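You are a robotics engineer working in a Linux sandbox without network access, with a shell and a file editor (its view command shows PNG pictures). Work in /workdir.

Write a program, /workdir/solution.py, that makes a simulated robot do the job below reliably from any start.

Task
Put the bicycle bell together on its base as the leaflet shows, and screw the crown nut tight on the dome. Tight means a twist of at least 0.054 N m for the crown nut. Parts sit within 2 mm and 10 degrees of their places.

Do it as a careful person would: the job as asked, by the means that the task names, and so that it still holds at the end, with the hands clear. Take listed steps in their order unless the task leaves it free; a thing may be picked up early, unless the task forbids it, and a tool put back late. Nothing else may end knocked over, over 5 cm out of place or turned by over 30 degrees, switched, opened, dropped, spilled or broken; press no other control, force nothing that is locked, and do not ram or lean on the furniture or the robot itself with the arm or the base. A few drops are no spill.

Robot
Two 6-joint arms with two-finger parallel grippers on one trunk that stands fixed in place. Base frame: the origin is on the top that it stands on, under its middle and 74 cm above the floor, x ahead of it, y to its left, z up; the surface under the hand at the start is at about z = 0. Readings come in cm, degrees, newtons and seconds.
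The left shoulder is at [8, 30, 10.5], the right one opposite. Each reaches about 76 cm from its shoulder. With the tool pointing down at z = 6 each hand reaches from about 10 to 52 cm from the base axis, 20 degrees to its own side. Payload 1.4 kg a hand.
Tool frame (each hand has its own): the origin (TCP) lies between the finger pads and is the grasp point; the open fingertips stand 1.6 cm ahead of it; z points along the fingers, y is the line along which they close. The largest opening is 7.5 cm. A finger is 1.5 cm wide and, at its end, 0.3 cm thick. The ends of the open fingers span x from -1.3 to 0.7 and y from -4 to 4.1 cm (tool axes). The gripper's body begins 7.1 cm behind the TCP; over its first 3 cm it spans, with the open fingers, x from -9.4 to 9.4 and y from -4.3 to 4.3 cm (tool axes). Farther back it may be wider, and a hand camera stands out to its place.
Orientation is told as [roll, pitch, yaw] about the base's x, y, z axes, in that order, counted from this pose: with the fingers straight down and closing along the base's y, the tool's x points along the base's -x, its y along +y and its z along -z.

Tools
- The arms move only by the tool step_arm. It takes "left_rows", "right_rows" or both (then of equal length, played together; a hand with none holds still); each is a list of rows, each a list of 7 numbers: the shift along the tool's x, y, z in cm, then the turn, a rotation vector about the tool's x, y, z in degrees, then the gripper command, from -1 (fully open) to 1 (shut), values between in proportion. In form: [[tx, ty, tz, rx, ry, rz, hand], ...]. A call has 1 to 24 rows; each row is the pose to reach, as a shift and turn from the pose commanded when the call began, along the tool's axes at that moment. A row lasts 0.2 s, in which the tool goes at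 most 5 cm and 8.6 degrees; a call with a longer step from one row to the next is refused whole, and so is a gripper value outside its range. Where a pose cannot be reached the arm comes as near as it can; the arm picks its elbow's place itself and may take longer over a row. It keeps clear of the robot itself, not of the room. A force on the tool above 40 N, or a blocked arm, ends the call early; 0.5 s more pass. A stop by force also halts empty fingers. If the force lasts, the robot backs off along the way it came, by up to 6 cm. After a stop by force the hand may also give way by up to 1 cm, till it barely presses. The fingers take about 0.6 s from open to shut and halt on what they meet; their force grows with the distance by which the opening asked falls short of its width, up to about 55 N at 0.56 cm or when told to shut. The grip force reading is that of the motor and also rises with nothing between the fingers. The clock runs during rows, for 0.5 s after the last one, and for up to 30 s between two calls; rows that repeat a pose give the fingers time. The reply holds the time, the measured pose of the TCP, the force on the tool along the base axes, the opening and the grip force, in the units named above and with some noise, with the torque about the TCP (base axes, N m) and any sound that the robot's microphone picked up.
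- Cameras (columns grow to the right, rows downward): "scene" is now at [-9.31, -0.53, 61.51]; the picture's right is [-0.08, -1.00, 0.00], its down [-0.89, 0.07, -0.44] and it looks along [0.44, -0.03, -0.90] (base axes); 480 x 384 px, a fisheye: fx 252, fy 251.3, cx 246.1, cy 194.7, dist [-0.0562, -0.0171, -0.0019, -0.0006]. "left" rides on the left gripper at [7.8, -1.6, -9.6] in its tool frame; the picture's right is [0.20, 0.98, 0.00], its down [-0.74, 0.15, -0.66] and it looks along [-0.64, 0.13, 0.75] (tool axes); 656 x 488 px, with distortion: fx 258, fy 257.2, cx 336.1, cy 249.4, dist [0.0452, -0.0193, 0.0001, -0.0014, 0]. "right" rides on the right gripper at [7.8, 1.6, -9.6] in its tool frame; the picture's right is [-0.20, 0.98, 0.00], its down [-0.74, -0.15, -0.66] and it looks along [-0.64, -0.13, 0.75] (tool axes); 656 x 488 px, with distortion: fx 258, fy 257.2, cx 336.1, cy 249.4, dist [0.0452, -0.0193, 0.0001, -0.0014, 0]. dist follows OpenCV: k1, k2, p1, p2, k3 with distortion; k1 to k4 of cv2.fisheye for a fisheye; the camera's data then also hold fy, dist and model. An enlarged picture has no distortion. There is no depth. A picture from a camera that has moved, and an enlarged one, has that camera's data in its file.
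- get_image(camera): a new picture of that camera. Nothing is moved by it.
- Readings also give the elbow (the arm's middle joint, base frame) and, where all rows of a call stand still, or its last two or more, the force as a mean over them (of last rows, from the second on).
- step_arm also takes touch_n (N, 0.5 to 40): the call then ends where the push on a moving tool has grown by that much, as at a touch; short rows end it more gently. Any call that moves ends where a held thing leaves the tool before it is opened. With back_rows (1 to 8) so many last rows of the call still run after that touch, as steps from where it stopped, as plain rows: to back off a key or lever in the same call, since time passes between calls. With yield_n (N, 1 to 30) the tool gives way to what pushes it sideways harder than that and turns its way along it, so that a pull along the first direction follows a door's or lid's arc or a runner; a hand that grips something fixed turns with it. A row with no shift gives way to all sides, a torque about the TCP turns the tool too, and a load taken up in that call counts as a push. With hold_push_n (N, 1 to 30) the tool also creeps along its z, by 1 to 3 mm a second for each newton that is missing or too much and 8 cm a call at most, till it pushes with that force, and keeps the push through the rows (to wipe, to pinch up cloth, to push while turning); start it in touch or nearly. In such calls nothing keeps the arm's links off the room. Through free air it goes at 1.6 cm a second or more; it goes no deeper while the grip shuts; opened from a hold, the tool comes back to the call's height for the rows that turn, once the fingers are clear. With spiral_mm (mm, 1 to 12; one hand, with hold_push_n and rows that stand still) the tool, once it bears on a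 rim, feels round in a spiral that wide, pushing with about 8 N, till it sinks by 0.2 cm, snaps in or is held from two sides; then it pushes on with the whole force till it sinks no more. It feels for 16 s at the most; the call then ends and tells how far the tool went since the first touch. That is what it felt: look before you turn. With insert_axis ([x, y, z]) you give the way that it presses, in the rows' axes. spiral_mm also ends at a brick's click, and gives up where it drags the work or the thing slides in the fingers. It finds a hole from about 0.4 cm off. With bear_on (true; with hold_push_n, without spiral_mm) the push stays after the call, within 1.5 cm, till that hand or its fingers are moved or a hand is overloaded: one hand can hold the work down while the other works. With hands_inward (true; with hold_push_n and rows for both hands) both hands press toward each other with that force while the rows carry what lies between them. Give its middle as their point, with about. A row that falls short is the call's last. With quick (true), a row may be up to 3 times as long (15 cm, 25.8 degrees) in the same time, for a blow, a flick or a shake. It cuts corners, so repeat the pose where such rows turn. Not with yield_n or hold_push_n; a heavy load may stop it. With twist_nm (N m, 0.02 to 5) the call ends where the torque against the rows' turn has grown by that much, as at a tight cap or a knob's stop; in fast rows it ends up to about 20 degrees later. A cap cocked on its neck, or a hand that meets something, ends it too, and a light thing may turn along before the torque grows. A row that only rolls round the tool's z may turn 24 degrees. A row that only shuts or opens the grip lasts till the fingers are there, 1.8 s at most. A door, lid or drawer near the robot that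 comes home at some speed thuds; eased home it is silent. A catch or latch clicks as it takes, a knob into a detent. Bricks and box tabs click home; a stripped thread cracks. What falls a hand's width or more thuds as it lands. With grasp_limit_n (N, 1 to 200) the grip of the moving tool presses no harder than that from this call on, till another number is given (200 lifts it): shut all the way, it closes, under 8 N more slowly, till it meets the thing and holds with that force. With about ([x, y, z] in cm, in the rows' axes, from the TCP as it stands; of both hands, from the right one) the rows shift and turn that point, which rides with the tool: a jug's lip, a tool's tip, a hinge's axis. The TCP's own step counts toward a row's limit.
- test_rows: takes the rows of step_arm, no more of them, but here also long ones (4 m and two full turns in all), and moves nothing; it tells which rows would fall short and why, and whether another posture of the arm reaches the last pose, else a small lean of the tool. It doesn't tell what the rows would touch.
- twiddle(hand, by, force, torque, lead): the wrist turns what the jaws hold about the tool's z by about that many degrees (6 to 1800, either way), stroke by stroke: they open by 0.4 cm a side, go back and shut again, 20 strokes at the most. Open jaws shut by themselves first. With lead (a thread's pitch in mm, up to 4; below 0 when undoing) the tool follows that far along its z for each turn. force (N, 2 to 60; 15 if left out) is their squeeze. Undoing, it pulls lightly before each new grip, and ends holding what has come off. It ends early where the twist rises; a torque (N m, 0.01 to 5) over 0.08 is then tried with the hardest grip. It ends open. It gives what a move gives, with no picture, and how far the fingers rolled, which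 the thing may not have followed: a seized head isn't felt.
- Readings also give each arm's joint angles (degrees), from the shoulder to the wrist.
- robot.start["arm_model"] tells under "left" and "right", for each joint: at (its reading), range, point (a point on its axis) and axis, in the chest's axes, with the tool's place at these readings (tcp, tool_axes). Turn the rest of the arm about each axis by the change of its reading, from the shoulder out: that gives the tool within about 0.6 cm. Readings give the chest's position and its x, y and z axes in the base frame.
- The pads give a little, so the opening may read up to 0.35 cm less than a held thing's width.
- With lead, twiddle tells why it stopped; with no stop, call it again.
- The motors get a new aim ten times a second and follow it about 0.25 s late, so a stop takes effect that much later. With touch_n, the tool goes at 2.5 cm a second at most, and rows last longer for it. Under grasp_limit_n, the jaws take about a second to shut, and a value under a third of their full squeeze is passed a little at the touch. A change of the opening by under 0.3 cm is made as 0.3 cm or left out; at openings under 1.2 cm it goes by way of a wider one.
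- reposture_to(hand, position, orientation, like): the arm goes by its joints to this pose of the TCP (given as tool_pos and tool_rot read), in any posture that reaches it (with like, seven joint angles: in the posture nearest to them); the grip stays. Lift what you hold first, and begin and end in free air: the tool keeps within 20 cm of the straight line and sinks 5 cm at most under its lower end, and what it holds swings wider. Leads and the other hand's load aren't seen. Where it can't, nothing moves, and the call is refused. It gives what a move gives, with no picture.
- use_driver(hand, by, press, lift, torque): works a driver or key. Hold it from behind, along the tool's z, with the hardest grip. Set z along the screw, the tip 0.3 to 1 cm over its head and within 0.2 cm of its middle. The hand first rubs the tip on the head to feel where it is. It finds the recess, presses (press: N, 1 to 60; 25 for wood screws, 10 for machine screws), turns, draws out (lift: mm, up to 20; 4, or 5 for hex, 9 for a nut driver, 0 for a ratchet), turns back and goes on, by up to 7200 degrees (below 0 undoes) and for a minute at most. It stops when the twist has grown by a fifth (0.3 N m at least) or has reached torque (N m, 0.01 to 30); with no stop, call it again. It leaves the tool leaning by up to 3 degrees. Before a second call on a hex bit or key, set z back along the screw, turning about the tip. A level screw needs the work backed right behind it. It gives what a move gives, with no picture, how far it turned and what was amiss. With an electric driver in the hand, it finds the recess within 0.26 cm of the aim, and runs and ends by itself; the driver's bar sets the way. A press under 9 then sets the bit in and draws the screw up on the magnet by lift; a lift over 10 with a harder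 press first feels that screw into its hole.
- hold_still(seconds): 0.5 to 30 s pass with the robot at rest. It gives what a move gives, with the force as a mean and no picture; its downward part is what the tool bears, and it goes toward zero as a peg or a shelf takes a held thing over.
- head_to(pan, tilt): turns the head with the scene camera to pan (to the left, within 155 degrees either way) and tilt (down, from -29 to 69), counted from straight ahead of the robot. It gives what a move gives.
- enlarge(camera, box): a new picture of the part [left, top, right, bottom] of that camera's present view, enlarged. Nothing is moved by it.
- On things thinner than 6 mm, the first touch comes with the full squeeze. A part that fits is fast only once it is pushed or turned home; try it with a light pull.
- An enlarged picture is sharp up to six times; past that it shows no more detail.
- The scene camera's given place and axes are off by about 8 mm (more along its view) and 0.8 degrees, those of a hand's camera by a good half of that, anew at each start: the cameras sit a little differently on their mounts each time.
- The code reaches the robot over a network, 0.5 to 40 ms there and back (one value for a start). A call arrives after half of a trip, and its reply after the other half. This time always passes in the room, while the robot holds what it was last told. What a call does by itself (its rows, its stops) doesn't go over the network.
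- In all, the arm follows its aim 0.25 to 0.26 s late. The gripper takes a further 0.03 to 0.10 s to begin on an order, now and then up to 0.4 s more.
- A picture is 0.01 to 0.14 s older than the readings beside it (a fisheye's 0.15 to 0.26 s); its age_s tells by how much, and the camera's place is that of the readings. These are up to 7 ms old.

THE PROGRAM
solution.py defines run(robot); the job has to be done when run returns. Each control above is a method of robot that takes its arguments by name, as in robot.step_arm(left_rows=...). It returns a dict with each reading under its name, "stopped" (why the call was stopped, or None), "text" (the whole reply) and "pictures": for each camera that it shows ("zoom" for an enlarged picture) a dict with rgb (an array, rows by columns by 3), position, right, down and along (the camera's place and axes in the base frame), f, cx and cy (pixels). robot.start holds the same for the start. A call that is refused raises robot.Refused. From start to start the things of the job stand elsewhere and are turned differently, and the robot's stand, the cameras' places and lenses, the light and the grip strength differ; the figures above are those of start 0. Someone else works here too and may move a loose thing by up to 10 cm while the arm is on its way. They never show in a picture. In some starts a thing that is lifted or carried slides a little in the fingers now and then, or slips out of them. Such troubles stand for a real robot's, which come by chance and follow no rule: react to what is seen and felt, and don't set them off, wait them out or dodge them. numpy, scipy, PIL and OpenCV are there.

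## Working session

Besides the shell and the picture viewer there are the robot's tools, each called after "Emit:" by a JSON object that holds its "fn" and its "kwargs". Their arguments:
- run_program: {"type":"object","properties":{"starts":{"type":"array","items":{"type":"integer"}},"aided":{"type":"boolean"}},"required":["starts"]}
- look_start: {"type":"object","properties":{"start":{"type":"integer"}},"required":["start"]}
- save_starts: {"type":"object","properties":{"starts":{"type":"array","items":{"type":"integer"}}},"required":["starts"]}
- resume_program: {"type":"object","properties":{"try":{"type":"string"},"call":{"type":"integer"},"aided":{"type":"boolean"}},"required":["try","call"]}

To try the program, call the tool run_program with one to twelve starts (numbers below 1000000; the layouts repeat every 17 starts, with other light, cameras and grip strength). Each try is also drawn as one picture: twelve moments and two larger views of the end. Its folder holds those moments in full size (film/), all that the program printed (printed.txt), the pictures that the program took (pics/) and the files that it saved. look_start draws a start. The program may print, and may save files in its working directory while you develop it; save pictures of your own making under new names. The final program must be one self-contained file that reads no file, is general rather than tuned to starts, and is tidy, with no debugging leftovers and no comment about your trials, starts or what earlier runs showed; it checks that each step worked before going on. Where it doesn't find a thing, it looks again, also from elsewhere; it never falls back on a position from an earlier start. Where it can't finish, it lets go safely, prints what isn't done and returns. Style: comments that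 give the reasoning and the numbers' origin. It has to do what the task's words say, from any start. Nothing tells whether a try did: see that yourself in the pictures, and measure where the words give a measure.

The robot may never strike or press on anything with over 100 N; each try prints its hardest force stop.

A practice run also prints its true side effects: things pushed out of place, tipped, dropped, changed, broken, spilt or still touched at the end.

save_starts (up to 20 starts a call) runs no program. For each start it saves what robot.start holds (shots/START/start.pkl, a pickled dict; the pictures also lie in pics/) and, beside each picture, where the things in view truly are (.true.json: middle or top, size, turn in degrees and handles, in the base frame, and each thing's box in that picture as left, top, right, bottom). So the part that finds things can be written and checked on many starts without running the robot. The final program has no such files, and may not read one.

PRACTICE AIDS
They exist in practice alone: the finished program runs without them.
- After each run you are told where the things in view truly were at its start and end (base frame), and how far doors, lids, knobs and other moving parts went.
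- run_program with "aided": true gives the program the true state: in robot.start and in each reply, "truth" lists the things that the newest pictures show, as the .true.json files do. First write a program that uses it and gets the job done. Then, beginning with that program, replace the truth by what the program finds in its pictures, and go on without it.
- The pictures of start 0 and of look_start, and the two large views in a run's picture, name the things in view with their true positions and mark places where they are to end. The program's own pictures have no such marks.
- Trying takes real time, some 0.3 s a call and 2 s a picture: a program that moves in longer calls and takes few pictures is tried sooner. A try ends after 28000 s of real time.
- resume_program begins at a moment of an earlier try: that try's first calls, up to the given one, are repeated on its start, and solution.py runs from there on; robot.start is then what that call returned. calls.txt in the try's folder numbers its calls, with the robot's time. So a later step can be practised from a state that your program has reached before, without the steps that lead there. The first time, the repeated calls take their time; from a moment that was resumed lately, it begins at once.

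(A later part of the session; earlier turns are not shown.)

```bash
cd /workdir && cat /tmp/f9.txt | head -50; grep -n "slip" fk/9/log.txt | head; wc fk/9/log.txt; cat dev/fake.py
```

```text
SIM released lever spring from 0.5 tilt 0 -> 11
SIM slip first striker ring [28.3  -5.8   7.72] 0.0
At the second striker ring: the right hand stopped short (slipped).
At the second striker ring: the second striker ring isn't to be found.
At the second striker ring: the second striker ring isn't to be found.
Not done, as the second striker ring can't be put in. Not in place: second striker ring, bell dome, crown nut.
9 seated [0, 1, 2, 3, 4, 6] calls 618 time 401 touch [(('left', 'floor', 15), -0.36)]
420:SIM slip first striker ring [28.3  -5.8   7.72] 0.0
422:TROUBLE second striker ring the right hand stopped short (slipped)
  502  7001 37018 fk/9/log.txt
# a crude stand-in for the simulator, to shake out logic and planning faults
exec(open('/workdir/dev/env.py').read())
def render(items,cam,f,c,size,rng):
    w,h=size; V=inv(cam); zb=np.full(w*h,0.,np.float32); ids=np.full(w*h,-1); tri=np.concatenate([t for t,_ in items]); col=np.concatenate([np.broadcast_to(k,(len(t),3)) for t,k in items])
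    n=unit(np.cross(tri[:,1]-tri[:,0],tri[:,2]-tri[:,0])); col=col*(.55+.5*np.clip(n@unit(np.array([-.4,.3,.85])),-.3,1))[:,None]
    t=apply(V,tri); keep=((np.cross(t[:,1],t[:,2])*t[:,0]).sum(1)<-1e-9)&(t[...,2].min(1)>1); t,col=t[keep],col[keep]
    p=(t[...,:2]/t[...,2:]*f+c); lo=np.maximum(np.ceil(p.min(1)),0).astype(int); hi=np.minimum(np.floor(p.max(1)),(w-1,h-1)).astype(int); ok=(hi>=lo).all(1); t,col,p,lo,hi=[a[ok] for a in(t,col,p,lo,hi)]
    # scanlines
    rows=hi[:,1]-lo[:,1]+1; k=np.repeat(np.arange(len(t)),rows); y=lo[k,1]+np.arange(len(k))-np.repeat(np.cumsum(rows)-rows,rows)
    a=p[k]; b=np.roll(a,-1,1); dy=b[...,1]-a[...,1]; s=(y[:,None]-a[...,1])/np.where(np.abs(dy)<1e-9,1e-9,dy); x=a[...,0]+s*(b[...,0]-a[...,0]); v=(s>=0)&(s<=1)
    x0=np.maximum(np.ceil(np.where(v,x,1e9).min(1)),0); x1=np.minimum(np.floor(np.where(v,x,-1e9).max(1)),w-1); m=x1>=x0; k,y,x0,x1=k[m],y[m],x0[m].astype(int),x1[m].astype(int)
    cnt=x1-x0+1; j=np.repeat(np.arange(len(k)),cnt); X=x0[j]+np.arange(len(j))-np.repeat(np.cumsum(cnt)-cnt,cnt); K=k[j]; Y=y[j]
    N=np.cross(t[:,1]-t[:,0],t[:,2]-t[:,0]); N/=(N*t[:,0]).sum(1)[:,None]; iz=(N[K,0]*(X-c[0])/f+N[K,1]*(Y-c[1])/f+N[K,2]).astype(np.float32); I=Y*w+X
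    np.maximum.at(zb,I,iz); m=iz>=zb[I]; ids[I[m]]=K[m]
    im=np.r_[col,[[105,80,62]]][ids].reshape(h,w,3).astype(np.float32)
    return np.clip(cv2.GaussianBlur(im,(0,0),.9)+rng.normal(0,2,(h,w,1)),0,255).astype(np.uint8)
COL=[(190,45,35),(35,33,30),(235,225,200),(60,90,170),(62,64,68),(215,170,50),(215,170,50),(175,185,200),(200,150,40)]
def marks(solid):
    e=solid.ends[(solid.normals[:,0]==solid.normals[:,1]).all(1)]; nz=solid.normals[(solid.normals[:,0]==solid.normals[:,1]).all(1)][:,0,2]; out=[]
    for k in range(0,len(e),24):
        r=e[k:k+24]+UP*nz[k]*.004; t=np.concatenate([np.broadcast_to(r[:,0].mean(0),(24,1,3)),r],1); out.append(t if nz[k]>0 else t[:,::-1])
    return np.concatenate(out) if out else np.zeros((0,3,3))
class Sim:
    class Refused(Exception): pass
    def __init__(s,st,seed=0,slips=(),backlash=0.,moves=()):
        s.start=pickle.load(open(f'/workdir/shots/{st}/start.pkl','rb')); s.rng=np.random.default_rng(seed); s.parts=kit(); s.calls=0; s.slips=dict(slips); s.moves=dict(moves); s.backlash=backlash
        TR={}
        for d in SURVEY:
            if int(d.split('start')[1])%17==st: TR.update(pickle.load(open(d+'/survey.pkl','rb'))[1])
        for c in('scene','left','right'):
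            for x in json.load(open(f'/workdir/shots/{st}/pics/000_{c}.true.json'))['things']: TR.setdefault(x['name'],x)
        b=TR['bell base']['centre']; s.W=level(b[0],b[1],7.1); s.room=Room(); s.room.board=s.room.bell=s.W; L=TR['bell leaflet']; s.L=level(*L['centre'][:2],0,L['yaw']+90)@level(-9.65,0,0)
        s.T=true_poses(TR,s.W)
        for k,p in enumerate(s.parts):
            if s.T[k] is None: s.T[k]=s.W@level(7,1,-6.2,30); print('made up',p.name)
            if k in(1,4,7,8):
                if k==8 and st==13: s.T[k]=pose((43.5,8.2,.69),(0,90,0))
                s.T[k]=s.fall(p,s.T[k])
        s.A={}; s.held={}; s.marks=[marks(p.solid) for p in s.parts]; s.seated=set(); s.roll=0; s.worst={}
        for side in('left','right'):
            a=Arm(s,side); a.state=s.rng.normal(0,1,24)*a.SPREAD*.6*np.r_[np.ones(6),np.zeros(18)]; a.link=a.angles.copy(); a.mount=a.mount@pose(s.rng.normal(0,.2,3),s.rng.normal(0,.3,3)); s.A[side]=a
        s.herr=pose(s.rng.normal(0,.5,3),s.rng.normal(0,.45,3)); s.head=s.start['pictures']['scene']; s.log=print
        s.static={'base':apply(s.W,BASE.dots(.15)),'leaflet':apply(s.L,LEAFLET.dots(1.)),'mast':MAST.dots(1.)}
    def fall(s,p,T):
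        c=apply(T,p.middle); T=swung(T,c,lean_of(p,T)); cm=apply(T,p.dots.mean(0))
        turns=np.array([(*t,0) for l in range(1,37,2) for t in circle(l,n=36)]+[(0,0,0)]); d=(apply(T,p.dots[::2])-cm)@Rotation.from_rotvec(-turns,degrees=True).as_matrix()
        hs=(s.room.bearer(d+cm)-d[...,2]).max(1); k=hs.argmin(); return shifted(swung(T,cm,turns[k]),UP*(hs[k]-cm[2]))
    def tool(s,side): a=s.A[side]; return a.poses_at(a.link)[0]
    def reply(s,stopped=None,text=''):
        r=dict(stopped=stopped,text=text); s.calls+=1
        for side,a in s.A.items():
            r[side+'_tool_pos']=a.reading[:3,3].round(2); r[side+'_tool_rot']=Rotation.from_matrix(a.reading[:3,:3]@FINGERS_DOWN).as_euler('xyz',degrees=True).round(1)
            r[side+'_joint angles']=np.insert(a.angles,2,0).round(1); r[side+'_gripper_width']=a.width; r[side+'_ft_force']=np.zeros(3); r[side+'_ft_torque']=np.array([0,0,.15 if s.held.get(side,(0,))[0]==8 and 8 in s.seated else .02])
        for k in [k for k,(n,d) in s.moves.items() if s.calls>=n]:
            s.T[k]=s.fall(s.parts[k],shifted(s.T[k],s.moves.pop(k)[1])); s.log('SIM moved',k)
        return r
    def seat(s,k):
        J=type('J',(),dict(parts=s.parts,bell=s.W,places=dict(zip(s.parts,s.T))))(); return Job.seat_of(J,s.parts[k])
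    def step_arm(s,left_rows=None,right_rows=None,**o):
        side='left' if left_rows else 'right'; rows=np.array(left_rows or right_rows); a=s.A[side]; base=a.aim; prev=base; assert len(rows)<=24
        for r in rows:
            T=base@pose(r[:3],r[3:6]); d=offset(prev,T); prev=T
            if norm(d[:3])>5 or norm(d[3:])>8.6: raise s.Refused(f'step too long {d}')
        text=''
        for r in rows:
            T=base@pose(r[:3],r[3:6]); ang=a.chain.inverse(T,a.angles[None])[0]
            if a.chain.leeway(ang)<0: text='out of reach'; s.log('SIM out of reach',ang); break
            a.aim=T; a.angles=ang+s.rng.normal(0,.02,6); a.reading=a.chain.forward(a.angles)[0][0]; gap=np.r_[s.backlash,0,0,0,0,0]/2; a.link=np.clip(a.link,a.angles-gap,a.angles+gap)
            tool=s.tool(side); want=(1-r[6])*3.75
            if side in s.held:
                k,H=s.held[side]
                if not(k==8 and s.engaged8()): s.T[k]=tool@H
                if want>a.width+.1: del s.held[side]; s.release(k)
                elif k in s.slips and s.T[k][2,3]>6 and s.slips[k]:
                    how=s.slips[k].pop(0); p=s.parts[k]; del s.held[side]; a.width=0.; a.aim=a.reading
                    while True:
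                        spot=apply(s.W,(s.rng.uniform(-14,8),s.rng.uniform(-20,20),-6))
                        if norm(spot-s.W[:3,3]+UP*6)>8 and all(norm(spot[:2]-X[:2,3])>5 for X in s.T): break
                    s.T[k]=s.fall(p,shifted(p.lying(p.rests[how%len(p.rests)],[s.rng.uniform(0,360)])[0],spot)) if how>=0 else s.W@level(0,0,.62)@level(.3,1.2,0,40)
                    s.log('SIM slip',p.name,s.T[k][:3,3],tilt_of(s.T[k])); return s.reply('slipped','the thing left the hand')
            if side not in s.held:
                if want<a.width:
                    for k,p in enumerate(s.parts):
                        d=apply(inv(tool)@s.T[k],p.dots); m=(d[:,2]<TIP)&(d[:,0]<FRONT)&(d[:,0]>np.interp(d[:,2],FINGER[:,0],FINGER[:,1]))&(np.abs(d[:,1])<a.width/2+.05)&(d[:,2]>-3)
                        if m.sum()>2 and want<np.ptp(d[m,1]) and (k==8 or 8 not in s.seated) and (k==8 or not s.engaged8()):
                            y=(d[m,1].max()+d[m,1].min())/2; H=shifted(inv(tool)@s.T[k],(0,-y,0)); s.held[side]=(k,H); want=np.ptp(d[m,1])-.08
                            if k!=8: s.seated.discard(k)
                            break
                a.width=want
            things=dict(s.static,**{p.name:apply(T,p.dots[::2]) for k,(p,T) in enumerate(zip(s.parts,s.T)) if s.held.get(side,(-1,))[0]!=k}); o_=s.A['left' if side=='right' else 'right']
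            things['other']=apply(s.tool(o_.side),BODYDOTS)
            for n,d in things.items():
                d=d[norm(d-tool[:3,3],axis=1)<23]; g=hand_gap(apply(inv(tool),d),a.width,a.width).min(initial=9)
                if g<-.08 and g<s.worst.get((side,n,s.calls//8),0): s.worst[side,n,s.calls//8]=g
            g=s.room.headroom(tool[None],a.width)[0]
            if g<-.05: s.worst[side,'floor',s.calls//8]=g
        return s.reply(None,text)
    def test_rows(s,left_rows=None,right_rows=None):
        side='left' if left_rows else 'right'; rows=np.array(left_rows or right_rows); a=s.A[side]; assert len(rows)<=24
        ang=[a.angles]
        for r in rows: ang.append(a.chain.inverse(a.aim@pose(r[:3],r[3:6]),np.nan_to_num(ang[-1])[None])[0])
        ang=np.array(ang[1:]); bad=np.nonzero(a.chain.leeway(ang)<0)[0]
        return dict(text=f'rows {bad} would fall short: joint {ang[max(bad[0]-1,0)].round()} {ang[bad[0]].round()} {ang[-1].round()}' if len(bad) else 'all fine')
    def engaged8(s): d=offset(s.seat(8),s.T[8]); return norm(d[:2])<.15 and d[2]<.45
    def release(s,k):
        p=s.parts[k]; S=p.like(min([s.seat(j) for j in ((5,6) if k in(5,6) else (k,))],key=lambda X:norm(X[:3,3]-s.T[k][:3,3])),s.T[k]); m=apply(S,p.holes)-apply(s.T[k],p.holes)
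        if k==8 and s.engaged8(): return
        if norm(m[:,:2],axis=1).max()<.12 and -m[:,2].min()<p.rise: s.T[k]=S@level(0,0,0,yaw_of(inv(S)@s.T[k])*(len(p.holes)==1)); s.seated.add(k); s.log('SIM seated',p.name,m.round(2).tolist(),'call',s.calls)
        else:
            h=apply(s.T[k],p.dots)[:,2].min(); t=tilt_of(s.T[k]); s.T[k]=s.fall(p,s.T[k] if norm(m[0,:2])>6 else shifted(s.T[k],(-9,0,0))); s.log('SIM released',p.name,f'from {h-apply(s.T[k],p.dots)[:,2].min():.1f} tilt {t:.0f} -> {tilt_of(s.T[k]):.0f}')
    def twiddle(s,hand,by,**o):
        a=s.A[hand]; s.held.pop(hand,None); d=offset(s.seat(8),s.T[8]); z=max(0,d[2]-.14); s.T[8]=shifted(s.seat(8),UP*z); a.width=2.2; a.aim=a.reading
        if z==0: s.seated.add(8)
        return s.reply('twist' if z==0 else None,'fingers rolled: 720')
    def hold_still(s,seconds): return s.reply()
    def head_to(s,pan,tilt):
        R=rotmat((0,0,pan))@rotmat((0,tilt,0))@np.array([[0,0,1],[-1,0,0],[0,-1,0.]]); s.head=dict(s.head,position=np.array([-8.5,0,61.8]),right=R[:,0],down=R[:,1],along=R[:,2]); return s.reply()
    def get_image(s,camera): return dict(s.reply(),pictures={camera:s.head})
    def enlarge(s,camera,box):
        L=s.head if camera=='scene' else s.start['pictures'][camera]; cam=camera_pose(L)@s.herr if camera=='scene' else s.tool(camera)@s.A[camera].mount
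        K=np.array([[L['f'],0,L['cx']],[0,L['fy'],L['cy']],[0,0,1.]]); l,t,r,b=box; pts=np.array([[[l,(t+b)/2],[r,(t+b)/2],[(l+r)/2,t],[(l+r)/2,b]]],float)
        u=(cv2.fisheye.undistortPoints if camera=='scene' else cv2.undistortPoints)(pts,K,L['dist']).reshape(-1,2); size=(480,480) if camera=='scene' else (656,489)
        f=size[0]/(u[1,0]-u[0,0]); c=np.array(size)/2-f*np.array([u[:2,0].mean(),u[2:,1].mean()])
        bt=BASE.triangles; plinth=(bt[...,2].max(1)<-.5)&((bt[...,2].max(1)<-3.5)|((np.abs(np.abs(bt[...,1])-3.6).max(1)<.61)))
        items=[(apply(s.W,bt[plinth]),(55,80,115)),(apply(s.W,bt[~plinth]),(200,205,210)),(apply(s.W,BOARD.triangles[:24]),(190,150,103)),(apply(s.W,BOARD.triangles[24:]),(130,95,60)),(apply(s.L,LEAFLET.triangles),(240,220,190))]
        for p,T,k,m in zip(s.parts,s.T,COL,s.marks): items+=[(apply(T,p.solid.triangles),k),(apply(T,m),(15,12,10) if k[0]>70 else (120,120,120))]
        for side,a in s.A.items():
            items.append((apply(s.tool(side),fingers(a.width).triangles),(48,45,45)))
            if camera!=side: items.append((a.solid(a.link).triangles[len(fingers(1).triangles):],(60,58,58)))
        return dict(s.reply(),pictures={'zoom':dict(rgb=render(items,cam,f,c,size,s.rng),f=f,cx=c[0],cy=c[1])})
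BODYDOTS=(block(*BODY[0])+block(*BODY[1])+fingers(7.5)).dots(1.5)
if __name__=='__main__':
    import ast; st=int(sys.argv[1]); kw=ast.literal_eval(sys.argv[2]) if len(sys.argv)>2 else {}
    d=f'/workdir/fk/{st}{kw.pop("tag","")}'; os.system(f'rm -rf {d}; mkdir -p {d}'); os.chdir(d); exec(open('/workdir/dev/x3.py').read())
    ribs_show=lambda *a:1.
    S=Sim(st,**kw); S.log=lambda *a:(log(*a),print(*a) if 'seated' not in a[0] else 0); t0=time.time(); run(S)
    print(st,'seated',sorted(S.seated),'calls',S.calls,'time',round(time.time()-t0),'touch',[(k,round(float(v),2)) for k,v in S.worst.items()])
```

```bash
cd /workdir && sed -n 330,502p fk/9/log.txt | cut -c1-190
```

```text
   at [ 0.    0.01 -0.22] 0.28613277429513795 in hand [-0.    0.    0.    0.04 -0.02  0.  ] lag [-0.  0.  0.] [0. 0. 0.] 1.0163749132212927
SIM seated rotor arm [[-0.02, -0.0, -0.23]] call 333
#185 t0 c109 base right sup 0.85 n 176 [-0.01 -0.    0.   -0.01  0.    0.01]
#186 t0 c109 base left sup 0.77 n 196 [-0.    0.02  0.01 -0.01 -0.02  0.01]
#187 t0 c109 watch rotor arm sup 0.81 n 585 [ 0.   -0.   -0.    0.   -0.01 -0.03]
FINAL rotor arm [ 0.   -0.   -0.    0.   -0.01 -0.03] 0.8105482361785007
#188 t0 c110 watch thumb lever sup 0.87 n 305 [ 0.   -0.    0.   -0.05 -0.05  0.03]
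EARLIER thumb lever [ 0.    0.    0.   -0.   -0.04  0.1 ] 0.8678956996308589
#189 t0 c110 watch lever spring sup 0.80 n 465 [ 0.   -0.   -0.    0.04 -0.06 -0.  ]
EARLIER lever spring [ 0.   -0.   -0.    0.06 -0.02  0.03] 0.7962180335496594
#190 t0 c111 watch double gear sup 0.79 n 306 [ 0.   -0.   -0.    0.01  0.01 -0.  ]
EARLIER double gear [-0.   -0.   -0.   -0.03  0.21 -0.  ] 0.7876498868381822
#191 t0 c111 watch keeper link sup 0.95 n 331 [ 0.   -0.    0.   -0.   -0.02 -0.01]
EARLIER keeper link [ 0.    0.    0.    0.14  0.   -0.02] 0.9476496296171883
#192 t0 c112 check base  sup 0.76 n 234 [-0.03  0.01  0.   -0.   -0.   -0.14]
still first striker ring 1.54
still second striker ring 1.44
still bell dome 1.17
still crown nut 1.5
#193 t0 c113 orient right sup 0.89 n 256 [ 0.   -0.01 -0.   -0.   -0.03  0.  ]
#194 t0 c115 inspect first striker ring 1.48 t0 sup 0.81 n 367 [ 0.05 -0.01  0.06 -0.01 -0.   -1.93]
#195 t0 c128 rival crown nut 0.58 t180 sup 0.61 n 375 [  0.16   0.52  -0.59 179.26  16.18   0.01]
PLAN first striker ring right m3.75 sl0.0 pl0.93 as0.00 [ 21.79 -19.79   1.67] t0 [-0. -0. -2.] [ 0.  0. 90.] [ 0.    0.   -0.04]
#196 t0 c129 orient right sup 0.91 n 206 [ 0.01 -0.    0.01 -0.12 -0.05 -0.03]
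#197 t0 c129 part first striker ring sup 0.79 n 366 [-0.   -0.03  0.03  0.    0.01  1.1 ]
   slide [0. 0. 0.]
#198 t0 c130 orient right sup 0.92 n 200 [ 0.01 -0.01 -0.    0.06 -0.04  0.02]
#199 t0 c130 part first striker ring sup 0.78 n 365 [-0.01  0.    0.01 -0.    0.01  1.2 ]
   slide [ 0.02 -0.01 -0.03]
   miss [-0.01 -0.01 -1.  ] False 0.0
#200 t0 c130 orient right sup 0.93 n 193 [-0.    0.    0.01 -0.07  0.08 -0.05]
#201 t0 c130 part first striker ring sup 0.79 n 363 [-0.01 -0.    0.01  0.    0.01  1.33]
   slide [-0.02  0.01  0.03]
   miss [ 0.01 -0.    0.02] False 0.0
grasped 1.2232943514365364 1.3 [-0.01  0.02  0.04  0.02 -0.05 -0.02]
stand by left 3.954386855595218 34.728866376860786
#202 t0 c131 base right sup 0.86 n 182 [-0.01 -0.01  0.01 -0.03  0.05 -0.06]
#203 t0 c131 base left sup 0.79 n 180 [-0.06  0.04 -0.   -0.03 -0.04 -0.05]
#204 t0 c132 watch first striker ring sup 0.79 n 500 [ 0.02 -0.01 -0.01  0.   -0.09 -0.  ]
#205 t0 c144 watch first striker ring sup 0.79 n 506 [ 0.01  0.   -0.    0.03 -0.07  0.  ]
   at [-0.   -0.01 -2.58] 0.07944109357997257 in hand [ 0.01  0.   -0.    0.05 -0.06 -0.05] lag [-0.   -0.   -0.01] [0. 0. 0.] 1.2232943514365364
best seat 0.03 0.15 [0. 0. 0.] 0.07944109352931834
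#206 t0 c145 base right sup 0.84 n 169 [ 0.01 -0.    0.   -0.   -0.06 -0.02]
#207 t0 c145 base left sup 0.79 n 179 [-0.    0.01  0.01 -0.01  0.    0.01]
#208 t0 c145 watch first striker ring sup 0.77 n 504 [ 0.    0.01 -0.    0.11  0.06  0.  ]
   at [-0.    0.02 -0.78] 0.115839494732497 in hand [ 0.    0.   -0.    0.06  0.06 -0.01] lag [ 0.01 -0.03 -0.01] [0. 0. 0.] 1.2232943514365364
#209 t0 c145 base right sup 0.86 n 167 [ 0.    0.01 -0.    0.06  0.02  0.06]
#210 t0 c145 base left sup 0.80 n 187 [-0.    0.01  0.    0.01 -0.02  0.01]
#211 t0 c145 watch first striker ring sup 0.77 n 494 [-0.    0.   -0.   -0.08  0.01  0.  ]
   at [ 0.01 -0.04 -0.31] 0.05610841079715285 in hand [ 0.   -0.   -0.   -0.06 -0.03  0.04] lag [-0.    0.01  0.01] [0. 0. 0.] 1.2232943514365364
best seat 0.03 0.15 [ 0.  0. -0.] 0.056108410758753335
#212 t0 c146 base right sup 0.84 n 172 [-0.   -0.01  0.   -0.08  0.   -0.02]
#213 t0 c146 base left sup 0.80 n 187 [-0.    0.01  0.01  0.01  0.    0.01]
#214 t0 c146 watch first striker ring sup 0.76 n 447 [ 0.01 -0.    0.   -0.08 -0.19 -0.  ]
   at [-0.01  0.01 -0.14] 0.15001538141039053 in hand [ 0.    0.   -0.   -0.08 -0.14 -0.01] lag [ 0.01 -0.   -0.01] [0. 0. 0.] 1.2232943514365364
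SIM seated second striker ring [[-0.02, -0.0, -0.17]] call 378
#215 t0 c146 base right sup 0.86 n 184 [ 0.01  0.   -0.    0.03 -0.05  0.03]
#216 t0 c146 base left sup 0.79 n 194 [-0.    0.01  0.    0.01  0.01  0.01]
#217 t0 c147 watch first striker ring sup 0.72 n 526 [ 0.   -0.    0.    0.09 -0.16  0.  ]
FINAL first striker ring [ 0.   -0.    0.    0.09 -0.16  0.  ] 0.7218155094267195
#218 t0 c148 watch thumb lever sup 0.87 n 302 [-0.   -0.    0.   -0.02  0.01 -0.02]
EARLIER thumb lever [ 0.   -0.    0.   -0.02 -0.03  0.07] 0.8711667754272702
#219 t0 c148 watch lever spring sup 0.80 n 486 [-0.    0.   -0.    0.35  0.01 -0.02]
EARLIER lever spring [ 0.   -0.   -0.    0.41 -0.01 -0.  ] 0.7989057289542237
#220 t0 c149 watch double gear sup 0.75 n 323 [ 0.   -0.    0.   -0.51 -0.34 -0.  ]
EARLIER double gear [ 0.   -0.01 -0.   -0.54 -0.13 -0.  ] 0.752027288460865
#221 t0 c149 watch keeper link sup 0.94 n 316 [-0.   -0.   -0.   -0.09  0.03  0.02]
EARLIER keeper link [ 0.   -0.    0.    0.05  0.03 -0.  ] 0.9364213646888049
#222 t0 c150 watch rotor arm sup 0.79 n 441 [-0.   -0.   -0.   -0.12  0.03  0.04]
EARLIER rotor arm [-0.   -0.   -0.   -0.11  0.02  0.  ] 0.7913720473954156
#223 t0 c150 check base  sup 0.76 n 233 [-0.03  0.01  0.   -0.   -0.   -0.12]
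still second striker ring 1.42
still bell dome 1.17
still crown nut 1.49
#224 t0 c151 orient right sup 0.93 n 202 [ 0.    0.    0.01 -0.    0.08 -0.01]
#225 t0 c154 inspect second striker ring 1.50 t0 sup 0.81 n 366 [ 0.04 -0.01  0.06 -0.   -0.01 11.16]
#226 t0 c168 rival crown nut 0.59 t180 sup 0.61 n 375 [  0.15   0.52  -0.59 178.42  23.8    0.02]
PLAN second striker ring right m3.78 sl0.0 pl0.82 as0.00 [ 21.8  -14.79   1.66] t0 [ -0.   0. 116.] [ 0.  0. 90.] [ 0.    0.   -0.04]
#227 t0 c169 orient right sup 0.90 n 175 [ 0.01 -0.01 -0.01 -0.   -0.03  0.05]
#228 t0 c169 part second striker ring sup 0.82 n 366 [-0.01  0.01  0.04  0.   -0.   -4.02]
   slide [-0.    0.02 -0.04]
#229 t0 c169 orient right sup 0.93 n 158 [ 0.01 -0.01  0.    0.08 -0.01 -0.  ]
#230 t0 c169 part second striker ring sup 0.83 n 366 [-0.    0.    0.01  0.01  0.   -0.91]
   slide [-0.01  0.02 -0.03]
   miss [ 0.01  0.01 -0.98] False 0.0
#231 t0 c169 orient right sup 0.91 n 141 [-0.   -0.   -0.   -0.06  0.04 -0.  ]
#232 t0 c170 part second striker ring sup 0.84 n 364 [-0.   -0.    0.    0.01 -0.   -1.92]
   slide [-0.01  0.02 -0.03]
   miss [ 0.03  0.02 -0.  ] False 0.0
grasped 1.2212768790382666 1.3 [ 0.01 -0.03  0.   -0.01 -0.01  0.02]
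SIM slip first striker ring [28.3  -5.8   7.72] 0.0
stopped ['the thing left the hand']
TROUBLE second striker ring the right hand stopped short (slipped)
#233 t0 c170 check base  sup 0.76 n 233 [-0.03  0.01  0.   -0.   -0.   -0.12]
still bell dome 1.17
still crown nut 1.5
#234 t0 c171 orient left sup 0.87 n 231 [ 0.16  0.05 -0.01 -0.07  0.04 -0.01]
#235 t0 c178 inspect second striker ring 0.06 t100 sup 0.81 n 42 [  1.6    2.56   1.02  91.68 -42.83 -22.48]
#236 t0 c184 rival crown nut 0.03 t148 sup 0.83 n 34 [  2.09   2.77   1.01 170.97  10.93 -48.65]
#237 t0 c185 orient right sup 0.99 n 203 [ 0.01 -0.01 -0.01 -0.03  0.03 -0.02]
#238 t0 c190 inspect second striker ring 0.10 t0 sup 0.38 n 366 [-0.43 -0.03  1.44  0.01  0.01 14.32]
#239 t0 c192 rival crown nut 1.17 t0 sup 0.76 n 375 [ 0.05  0.   -0.04 -0.    0.01 13.96]
#240 t0 c193 orient right sup 0.87 n 261 [0.02 0.02 0.01 0.05 0.04 0.04]
#241 t0 c201 inspect second striker ring 0.08 t90 sup 0.96 n 48 [  0.61   0.7    0.63  54.61 -92.86 -97.73]
#242 t0 c211 rival crown nut 0.31 t0 sup 0.69 n 108 [ 0.46  2.31 -0.31  0.01  0.01 17.24]
#243 t0 c212 orient right sup 0.87 n 244 [ 0.    0.01  0.01 -0.08 -0.   -0.06]
#244 t0 c221 inspect second striker ring 0.03 t24 sup 0.42 n 174 [-0.45  0.5   0.45  7.46 22.95 -4.17]
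#245 t0 c230 rival crown nut 0.06 t3 sup 0.68 n 40 [-0.08 -1.34 -0.39  1.34  2.35  0.22]
#246 t0 c231 orient right sup 0.85 n 236 [-0.02  0.01 -0.04 -0.03  0.05  0.09]
#247 t0 c238 inspect second striker ring 0.10 t90 sup 0.99 n 85 [-4.09  2.15 -0.15 38.25 99.54 95.31]
#248 t0 c244 rival crown nut 0.15 t90 sup 0.93 n 89 [ -3.48   2.02   0.99  -5.37 -98.3   70.09]
#249 t0 c245 orient left sup 0.87 n 200 [ 0.21  0.22 -0.12 -0.11 -0.05  0.07]
#250 t0 c250 inspect second striker ring 0.10 t90 sup 1.00 n 87 [-3.92 -2.8   0.65 73.1  59.66 52.2 ]
#251 t0 c256 rival crown nut 0.16 t90 sup 0.99 n 88 [ -3.47  -2.56   0.25 -65.92 -65.57  43.62]
#252 t0 c256 orient left sup 0.87 n 218 [-0.2   0.07 -0.06  0.19  0.01  0.05]
#253 t0 c261 inspect second striker ring 0.01 t0 sup 0.79 n 33 [ 3.07  1.41  0.21 -0.    0.    3.34]
#254 t0 c266 rival crown nut 0.02 t0 sup 0.87 n 25 [ 3.12  1.26  0.2  -0.    0.    8.97]
#255 t0 c267 orient right sup 0.90 n 248 [ 0.   -0.   -0.02 -0.04  0.    0.01]
#256 t0 c274 inspect second striker ring 0.04 t90 sup 0.57 n 210 [ 1.55  2.44  0.16 56.24 82.75 76.83]
#257 t0 c280 rival crown nut 0.02 t0 sup 0.44 n 131 [-1.17  2.43  0.88 -0.01  0.01  2.39]
#258 t0 c281 orient right sup 0.97 n 108 [ 0.01  0.02 -0.01 -0.02  0.06  0.03]
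#259 t0 c281 orient right sup 0.87 n 233 [-0.02  0.    0.02 -0.01 -0.05 -0.02]
#260 t0 c281 orient left sup 0.87 n 286 [-0.1   0.03  0.01  0.05  0.02  0.03]
#261 t0 c282 orient right sup 0.96 n 139 [ 0.03 -0.02 -0.03  0.04  0.1   0.04]
#262 t0 c282 orient right sup 0.94 n 103 [-0.01  0.01  0.   -0.06 -0.06 -0.01]
#263 t0 c282 orient left sup 0.60 n 110 [ 0.26 -0.1  -0.17 -0.24 -0.15  0.28]
#264 t0 c283 orient left sup 0.76 n 150 [-0.28 -0.1   0.13  0.14  0.01  0.12]
#265 t0 c283 orient right sup 0.85 n 233 [-0.02 -0.    0.04 -0.11 -0.06  0.01]
#266 t0 c283 orient right sup 0.00 n 0 [0. 0. 0. 0. 0. 0.]
#267 t0 c283 orient right sup 0.78 n 259 [-0.01 -0.02  0.   -0.06  0.06 -0.02]
#268 t0 c284 orient right sup 0.00 n 0 [0. 0. 0. 0. 0. 0.]
#269 t0 c284 orient left sup 0.00 n 13 [0. 0. 0. 0. 0. 0.]
TROUBLE second striker ring the second striker ring isn't to be found
#270 t0 c284 check base  sup 0.76 n 233 [-0.03  0.01  0.   -0.   -0.   -0.12]
still bell dome 1.17
still crown nut 1.49
#271 t0 c285 orient right sup 0.97 n 134 [-0.11 -0.01  0.2  -0.42 -0.19 -0.17]
#272 t0 c292 inspect second striker ring 0.14 t0 sup 0.39 n 364 [-0.41  0.21  1.43  0.01  0.01  1.33]
#273 t0 c295 rival crown nut 1.18 t0 sup 0.76 n 375 [ 0.01  0.01 -0.02  0.03 -0.    3.07]
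#274 t0 c296 orient right sup 0.87 n 262 [ 0.01  0.    0.    0.03 -0.01  0.06]
#275 t0 c304 inspect second striker ring 0.10 t90 sup 0.96 n 51 [  0.47   0.5    0.66  54.6  -92.88 -97.74]
#276 t0 c314 rival crown nut 0.31 t0 sup 0.48 n 259 [-0.26  1.19  0.4   0.03 -0.04  9.24]
#277 t0 c314 orient right sup 0.87 n 227 [-0.   -0.01  0.01 -0.    0.   -0.05]
#278 t0 c323 inspect second striker ring 0.05 t0 sup 0.66 n 28 [-1.18  0.04 -0.61  0.    0.   16.18]
#279 t0 c329 rival crown nut 0.50 t180 sup 0.91 n 87 [  0.34   2.08   0.26 179.41  14.6    0.01]
#280 t0 c329 orient right sup 0.94 n 187 [ 0.01 -0.    0.03 -0.03 -0.09 -0.09]
#281 t0 c334 inspect second striker ring 0.05 t90 sup 0.75 n 36 [ -3.42   1.82   0.87  88.12 -25.78 -34.3 ]
#282 t0 c340 rival crown nut 0.04 t90 sup 0.74 n 42 [  -3.34    1.75    0.92  -21.2  -103.43   92.86]
#283 t0 c341 orient left sup 0.88 n 201 [ 0.14  0.13 -0.08  0.   -0.01  0.08]
#284 t0 c346 inspect second striker ring 0.10 t90 sup 1.00 n 89 [-3.75 -2.24  0.7  73.12 59.63 52.16]
#285 t0 c352 rival crown nut 0.06 t0 sup 0.78 n 40 [-3.73 -1.04  0.38  0.    0.02  1.95]
#286 t0 c352 orient left sup 0.90 n 215 [-0.09  0.1  -0.03  0.06  0.04  0.  ]
#287 t0 c359 inspect second striker ring 0.01 t9 sup 0.86 n 29 [ 2.88  1.44  0.27 -6.8   5.32  1.14]
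#288 t0 c366 rival crown nut 0.03 t1 sup 0.49 n 135 [ 0.56 -2.53  1.07  0.87  1.22 14.23]
#289 t0 c367 orient right sup 0.90 n 243 [-0.    0.   -0.01  0.01  0.    0.  ]
#290 t0 c374 inspect second striker ring 0.03 t90 sup 0.56 n 217 [ 1.72  1.86  0.46 62.96 80.11 82.47]
#291 t0 c381 rival crown nut 0.02 t0 sup 0.45 n 131 [-1.06  2.17  1.07 -0.01  0.01  9.47]
#292 t0 c381 orient right sup 0.97 n 106 [ 0.01  0.01 -0.   -0.07 -0.04 -0.05]
#293 t0 c381 orient right sup 0.86 n 233 [-0.    0.    0.01  0.01  0.01  0.01]
#294 t0 c382 orient right sup 1.00 n 150 [-0.09 -0.01  0.01 -0.01  0.03 -0.02]
#295 t0 c388 inspect second striker ring 0.15 t0 sup 0.40 n 366 [ 1.   -0.12 -0.31  0.01  0.    3.17]
#296 t0 c394 rival crown nut 1.27 t0 sup 0.78 n 375 [ 0.84 -0.58 -1.9   0.02 -0.01  2.41]
#297 t0 c395 orient left sup 0.89 n 291 [-0.21  0.08 -0.06  0.14 -0.06  0.1 ]
#298 t0 c395 orient right sup 0.96 n 174 [ 0.04 -0.01  0.01 -0.02  0.01 -0.03]
#299 t0 c395 orient right sup 0.96 n 102 [-0.    0.    0.   -0.01 -0.07 -0.04]
#300 t0 c396 orient left sup 0.84 n 121 [ 0.17  0.05 -0.02 -0.09  0.1  -0.03]
#301 t0 c396 orient left sup 0.84 n 210 [ 0.01 -0.11 -0.04 -0.14  0.04 -0.03]
#302 t0 c396 orient right sup 0.84 n 233 [-0.   -0.01  0.01  0.03 -0.04  0.  ]
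#303 t0 c397 orient left sup 1.00 n 249 [-0.04 -0.02  0.03 -0.07 -0.4  -0.01]
#304 t0 c397 orient right sup 0.78 n 257 [-0.01 -0.03  0.   -0.    0.04  0.04]
#305 t0 c397 orient right sup 0.00 n 0 [0. 0. 0. 0. 0. 0.]
#306 t0 c398 orient left sup 0.00 n 14 [0. 0. 0. 0. 0. 0.]
TROUBLE second striker ring the second striker ring isn't to be found
```

```bash
cd /workdir && cat src/25_parts.py && ls fk/9 | grep -E "n23[45]|n24[34]" ; python3 mont.py v.png 2 1.0 fk/9/n235_0.jpg fk/9/n244_0.jpg; sed -n 276,290p src/58_place.py
```

```text
# Colours, as bounds on log(red / green), log(blue / green) and the log of the brightness over that of
# the surroundings. The board's wood has these values; the table's are about (0.2, -0.2).
WOOD = (0.235, -0.36)
RED, BLUE = [(0.55, -9, -9), (9, 9, 9)], [(-9, 0.08, -9), (-0.06, 9, 9)]
BRASS, CREAM = [(-0.1, -9, -9), (0.55, -0.48, 9)], [(-0.08, -0.27, 0.15), (0.2, 0.08, 9)]
BLACK, GREY = [(-0.15, -0.3, -9), (0.24, 0.2, -0.2)], [(-0.2, -0.13, -9), (0.14, 0.3, 0.05)]
CHROME = [(-9, -0.15, -0.2), (0.11, 9, 9)]
TAKE_PLAY, RELEASE_PLAY = 0.7, 0.4  # how much wider than a part the fingers are before and after holding it
CARRY_FORCE, FULL_FORCE = 20, 55  # N: a third of the full squeeze is ample for parts of a few grams


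class Part:
    """A part, the ways it can lie, and the ways to hold it and to put it in.

    spins: how many turns about its z leave it looking the same; two_faced: so does turning it over.
    holds: (point between the pads, line along which they close, width, rolls of the hand) in the part's frame.
    depths: how far the fingertips may pass that point, the best one first.
    holes: where its holes lie. rise: how far above its seat it meets the pins' tops.
    drop: how far above its seat it is let go, so that the fingertips stay off what lies below.
    roll: by how many degrees it may be rolled about its x and still go onto its pins.
    """

    def __init__(self, name, solid, colour, spins, holds, depths, holes, rise, drop, two_faced=False, roll=0.0):
        self.name, self.solid, self.colour, self.rise, self.drop, self.roll = name, solid, colour, rise, drop, roll
        self.middle, self.size, self.round, self.two_faced = solid.middle(), solid.size(), spins > 2, two_faced
        self.holes = at_height(np.array(holes, float), 0.0)
        self.spins = np.array([level(0, 0, 0, 360.0 * k / spins) for k in range(spins)])
        self.dots = solid.dots(0.1 if self.size < 5 else 0.25)
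        self.girth = 0.85 * np.sqrt(np.ptp(self.dots, axis=0)[:2].prod())
        grips = []
        for rank, (point, line, width, rolls) in enumerate(holds):
            frame = pose(point, turn_between(Y, line))
            for roll, depth, pitch in product(rolls, depths, range(-180, 180, 5)):
                # The flat end of a finger has its middle 0.06 from the TCP.
                grip = frame @ hand_pose((0, 0, 0), 0, pitch, roll) @ pose((-0.06, 0, depth - TIP))
                if hand_gap(apply(inv(grip), self.dots), width + 0.4, width + TAKE_PLAY, 7.0).min() > 0:
                    grips.append((grip, width, 0.1 * rank + 0.02 * abs(roll) + 2.0 * (depths[0] - depth)))
        self.grips, self.widths, self.flaws = map(np.array, zip(*grips))
        # It can rest on those faces of its hull that its centre lies over.
        planes = ConvexHull(np.unique(solid.triangles.reshape(-1, 3), axis=0) - self.dots.mean(0)).equations
        planes = planes[np.argsort(-planes[:, 3])]
        stable = np.array([(planes[:, :3] @ (-p[3] * p[:3]) + planes[:, 3]).max() < 1e-4 for p in planes])
        self.rests = self.unlike([UP, *-planes[stable, :3]], 25)
        self.sides = self.unlike([rotmat((*turn, 0)) @ UP for tilt in range(0, 181, 15) for turn in circle(tilt, n=72)], 14)

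    def unlike(self, directions, apart):
        """Of directions in the part's frame, those that differ by over so many degrees from all before them."""
        kept = []
        for direction in directions:
            alike = self.spins[:, None, :3, :3] @ direction
            if (direction[2] > -0.1 or not self.two_faced) and (not kept or angle_between(alike, kept).min() > apart):
                kept.append(unit(direction))
        return kept

    def lying(self, up, yaws=None):
        """Its poses with that direction of its own up, its middle over the origin and its lowest point at z = 0."""
        T = pose(turn=turn_between(up, UP)) @ pose(-self.middle)
        if yaws is None:
            period = 360.0 / len(self.spins) if abs(up[2]) > 0.99 else 360.0
            yaws = np.arange(0, period, min(10.0, period / 3))
        return np.array([level(0, 0, -apply(T, self.dots)[:, 2].min(), yaw) @ T for yaw in yaws])

    def like(self, T, other):
        """The pose that looks the same as T and is turned the least from the other one."""
        if self.round:
            return T @ level(0, 0, 0, yaw_of(inv(T) @ other))
        options = T @ self.spins
        return options[np.einsum("nij,ij->n", options[:, :3, :3], other[:3, :3]).argmax()]


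def kit():
    """The parts in the leaflet's order."""
    centre, square, rolls = [(0, 0)], [0], (0, 6, -6, 11, -11)
    pad = [((-2.645, 0, z), way * line, width, square) for z, line, width in ((0.5, Y, 1.4), (0.7, -X, 0.91))
           for way in (1, -1)]
    # These are for a lever that has fallen on its side or its back.
    fallen = [(point, way * line, width, square) for way in (1, -1)
              for point, line, width in (((-2.645, 0, 0.5), UP, 1.0), ((-1.3, 0, 0.05), Y, 0.81))]
    coil = [((x, 0, 0.3), Y, 0.58, rolls) for x in (0, 0.3, -0.3, 0.6, -0.6, 0.9, -0.9)]
    return [
        Part("thumb lever", lever_solid(), RED, 1, pad + fallen, (0.38, 0.2), centre, PIN_TOP, 0.08),
        Part("lever spring", spring_solid(), BLACK, 2, coil + [((0, 0, 0.1), -X, 3.22, square)], (0.18, 0.12),
             [(-SPRING_EYE, 0), (SPRING_EYE, 0)], HOOK_TOP - 0.255, 0.08, roll=16.0),
        Part("double gear", gear_solid(), CREAM, 26, [((0, 0, 0.45), Y, 1.8, square)], (0.2, 0.12), centre, PIN_TOP, 0.12),
        Part("keeper link", link_solid(), BLUE, 2,
             [((0, y, 0.16), -X, 2.88, square) for y in (0, 0.22, -0.22)]
             + [((x, 0, 0.16), Y, 0.77, square) for x in (0.9, -0.9)], (0.2, 0.12),
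             [(-LINK_EYE, 0), (LINK_EYE, 0)], PIN_TOP - 0.6, 0.12, two_faced=True),
        Part("rotor arm", rotor_solid(), GREY, 2, [((0, 0, 1.15), Y, 1.11, square), ((0, 0, 1.15), -X, 4.31, square)],
             (0.3, 0.15), centre, POST_TOP, 0.2),
        *[Part(name, ring_solid(), BRASS, 24, [((0, 0, 0.18), Y, 1.3, square)], (0.22, 0.12), centre, 0.6, 0.15,
               two_faced=True) for name in ("first striker ring", "second striker ring")],
        Part("bell dome", dome_solid(), CHROME, 24, [((0, 0, 0.55), Y, 5.8, square)], (0.38, 0.25), centre, 0.9, 0.1),
        Part("crown nut", nut_solid(), BRASS, 24, [((0, 0, 0.55), Y, 1.42, square)], (0.38, 0.25), centre,
             POST_TOP - NUT_SEAT, THREAD_TOP - NUT_SEAT),
    ]
n235.pkl
n235_0.jpg
n244.pkl
n244_0.jpg
        if fit.support > 0.7 and fit.count > 80 and norm(miss[:3]) < 0.6 and norm(miss[3:]) < 1.4:
            # The board's edges are a little rounded, which limits what they can tell.
            fit.covariance += np.diag(np.square([0.02, 0.02, 0.02, 0.06, 0.06, 0.06]))
            arm.learn(T, fit)

    def calibrate(self, arm):
        """Looks at the base from several sides, which shows what the arm's readings get wrong."""
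        views = []
        for x, y, z, yaw, pitch in ((-4, 12, 17, -45, -20), (-9, 4, 16, 0, -15), (0, 10, 16, -90, -15), (-4, 5, 14, -30, -5),
                                    (-6, 8, 17, -20, -20), (-2, 14, 15, -70, -15)):
            T = hand_pose(self.bell[:3, 3] * (1, 1, 0) + (x, arm.outward * y, z), arm.outward * yaw, pitch)
            try:
                posture = within_reach(arm, T)
                if self.room.clearance(arm, posture[None])[0] < 1.0:
                    continue
```

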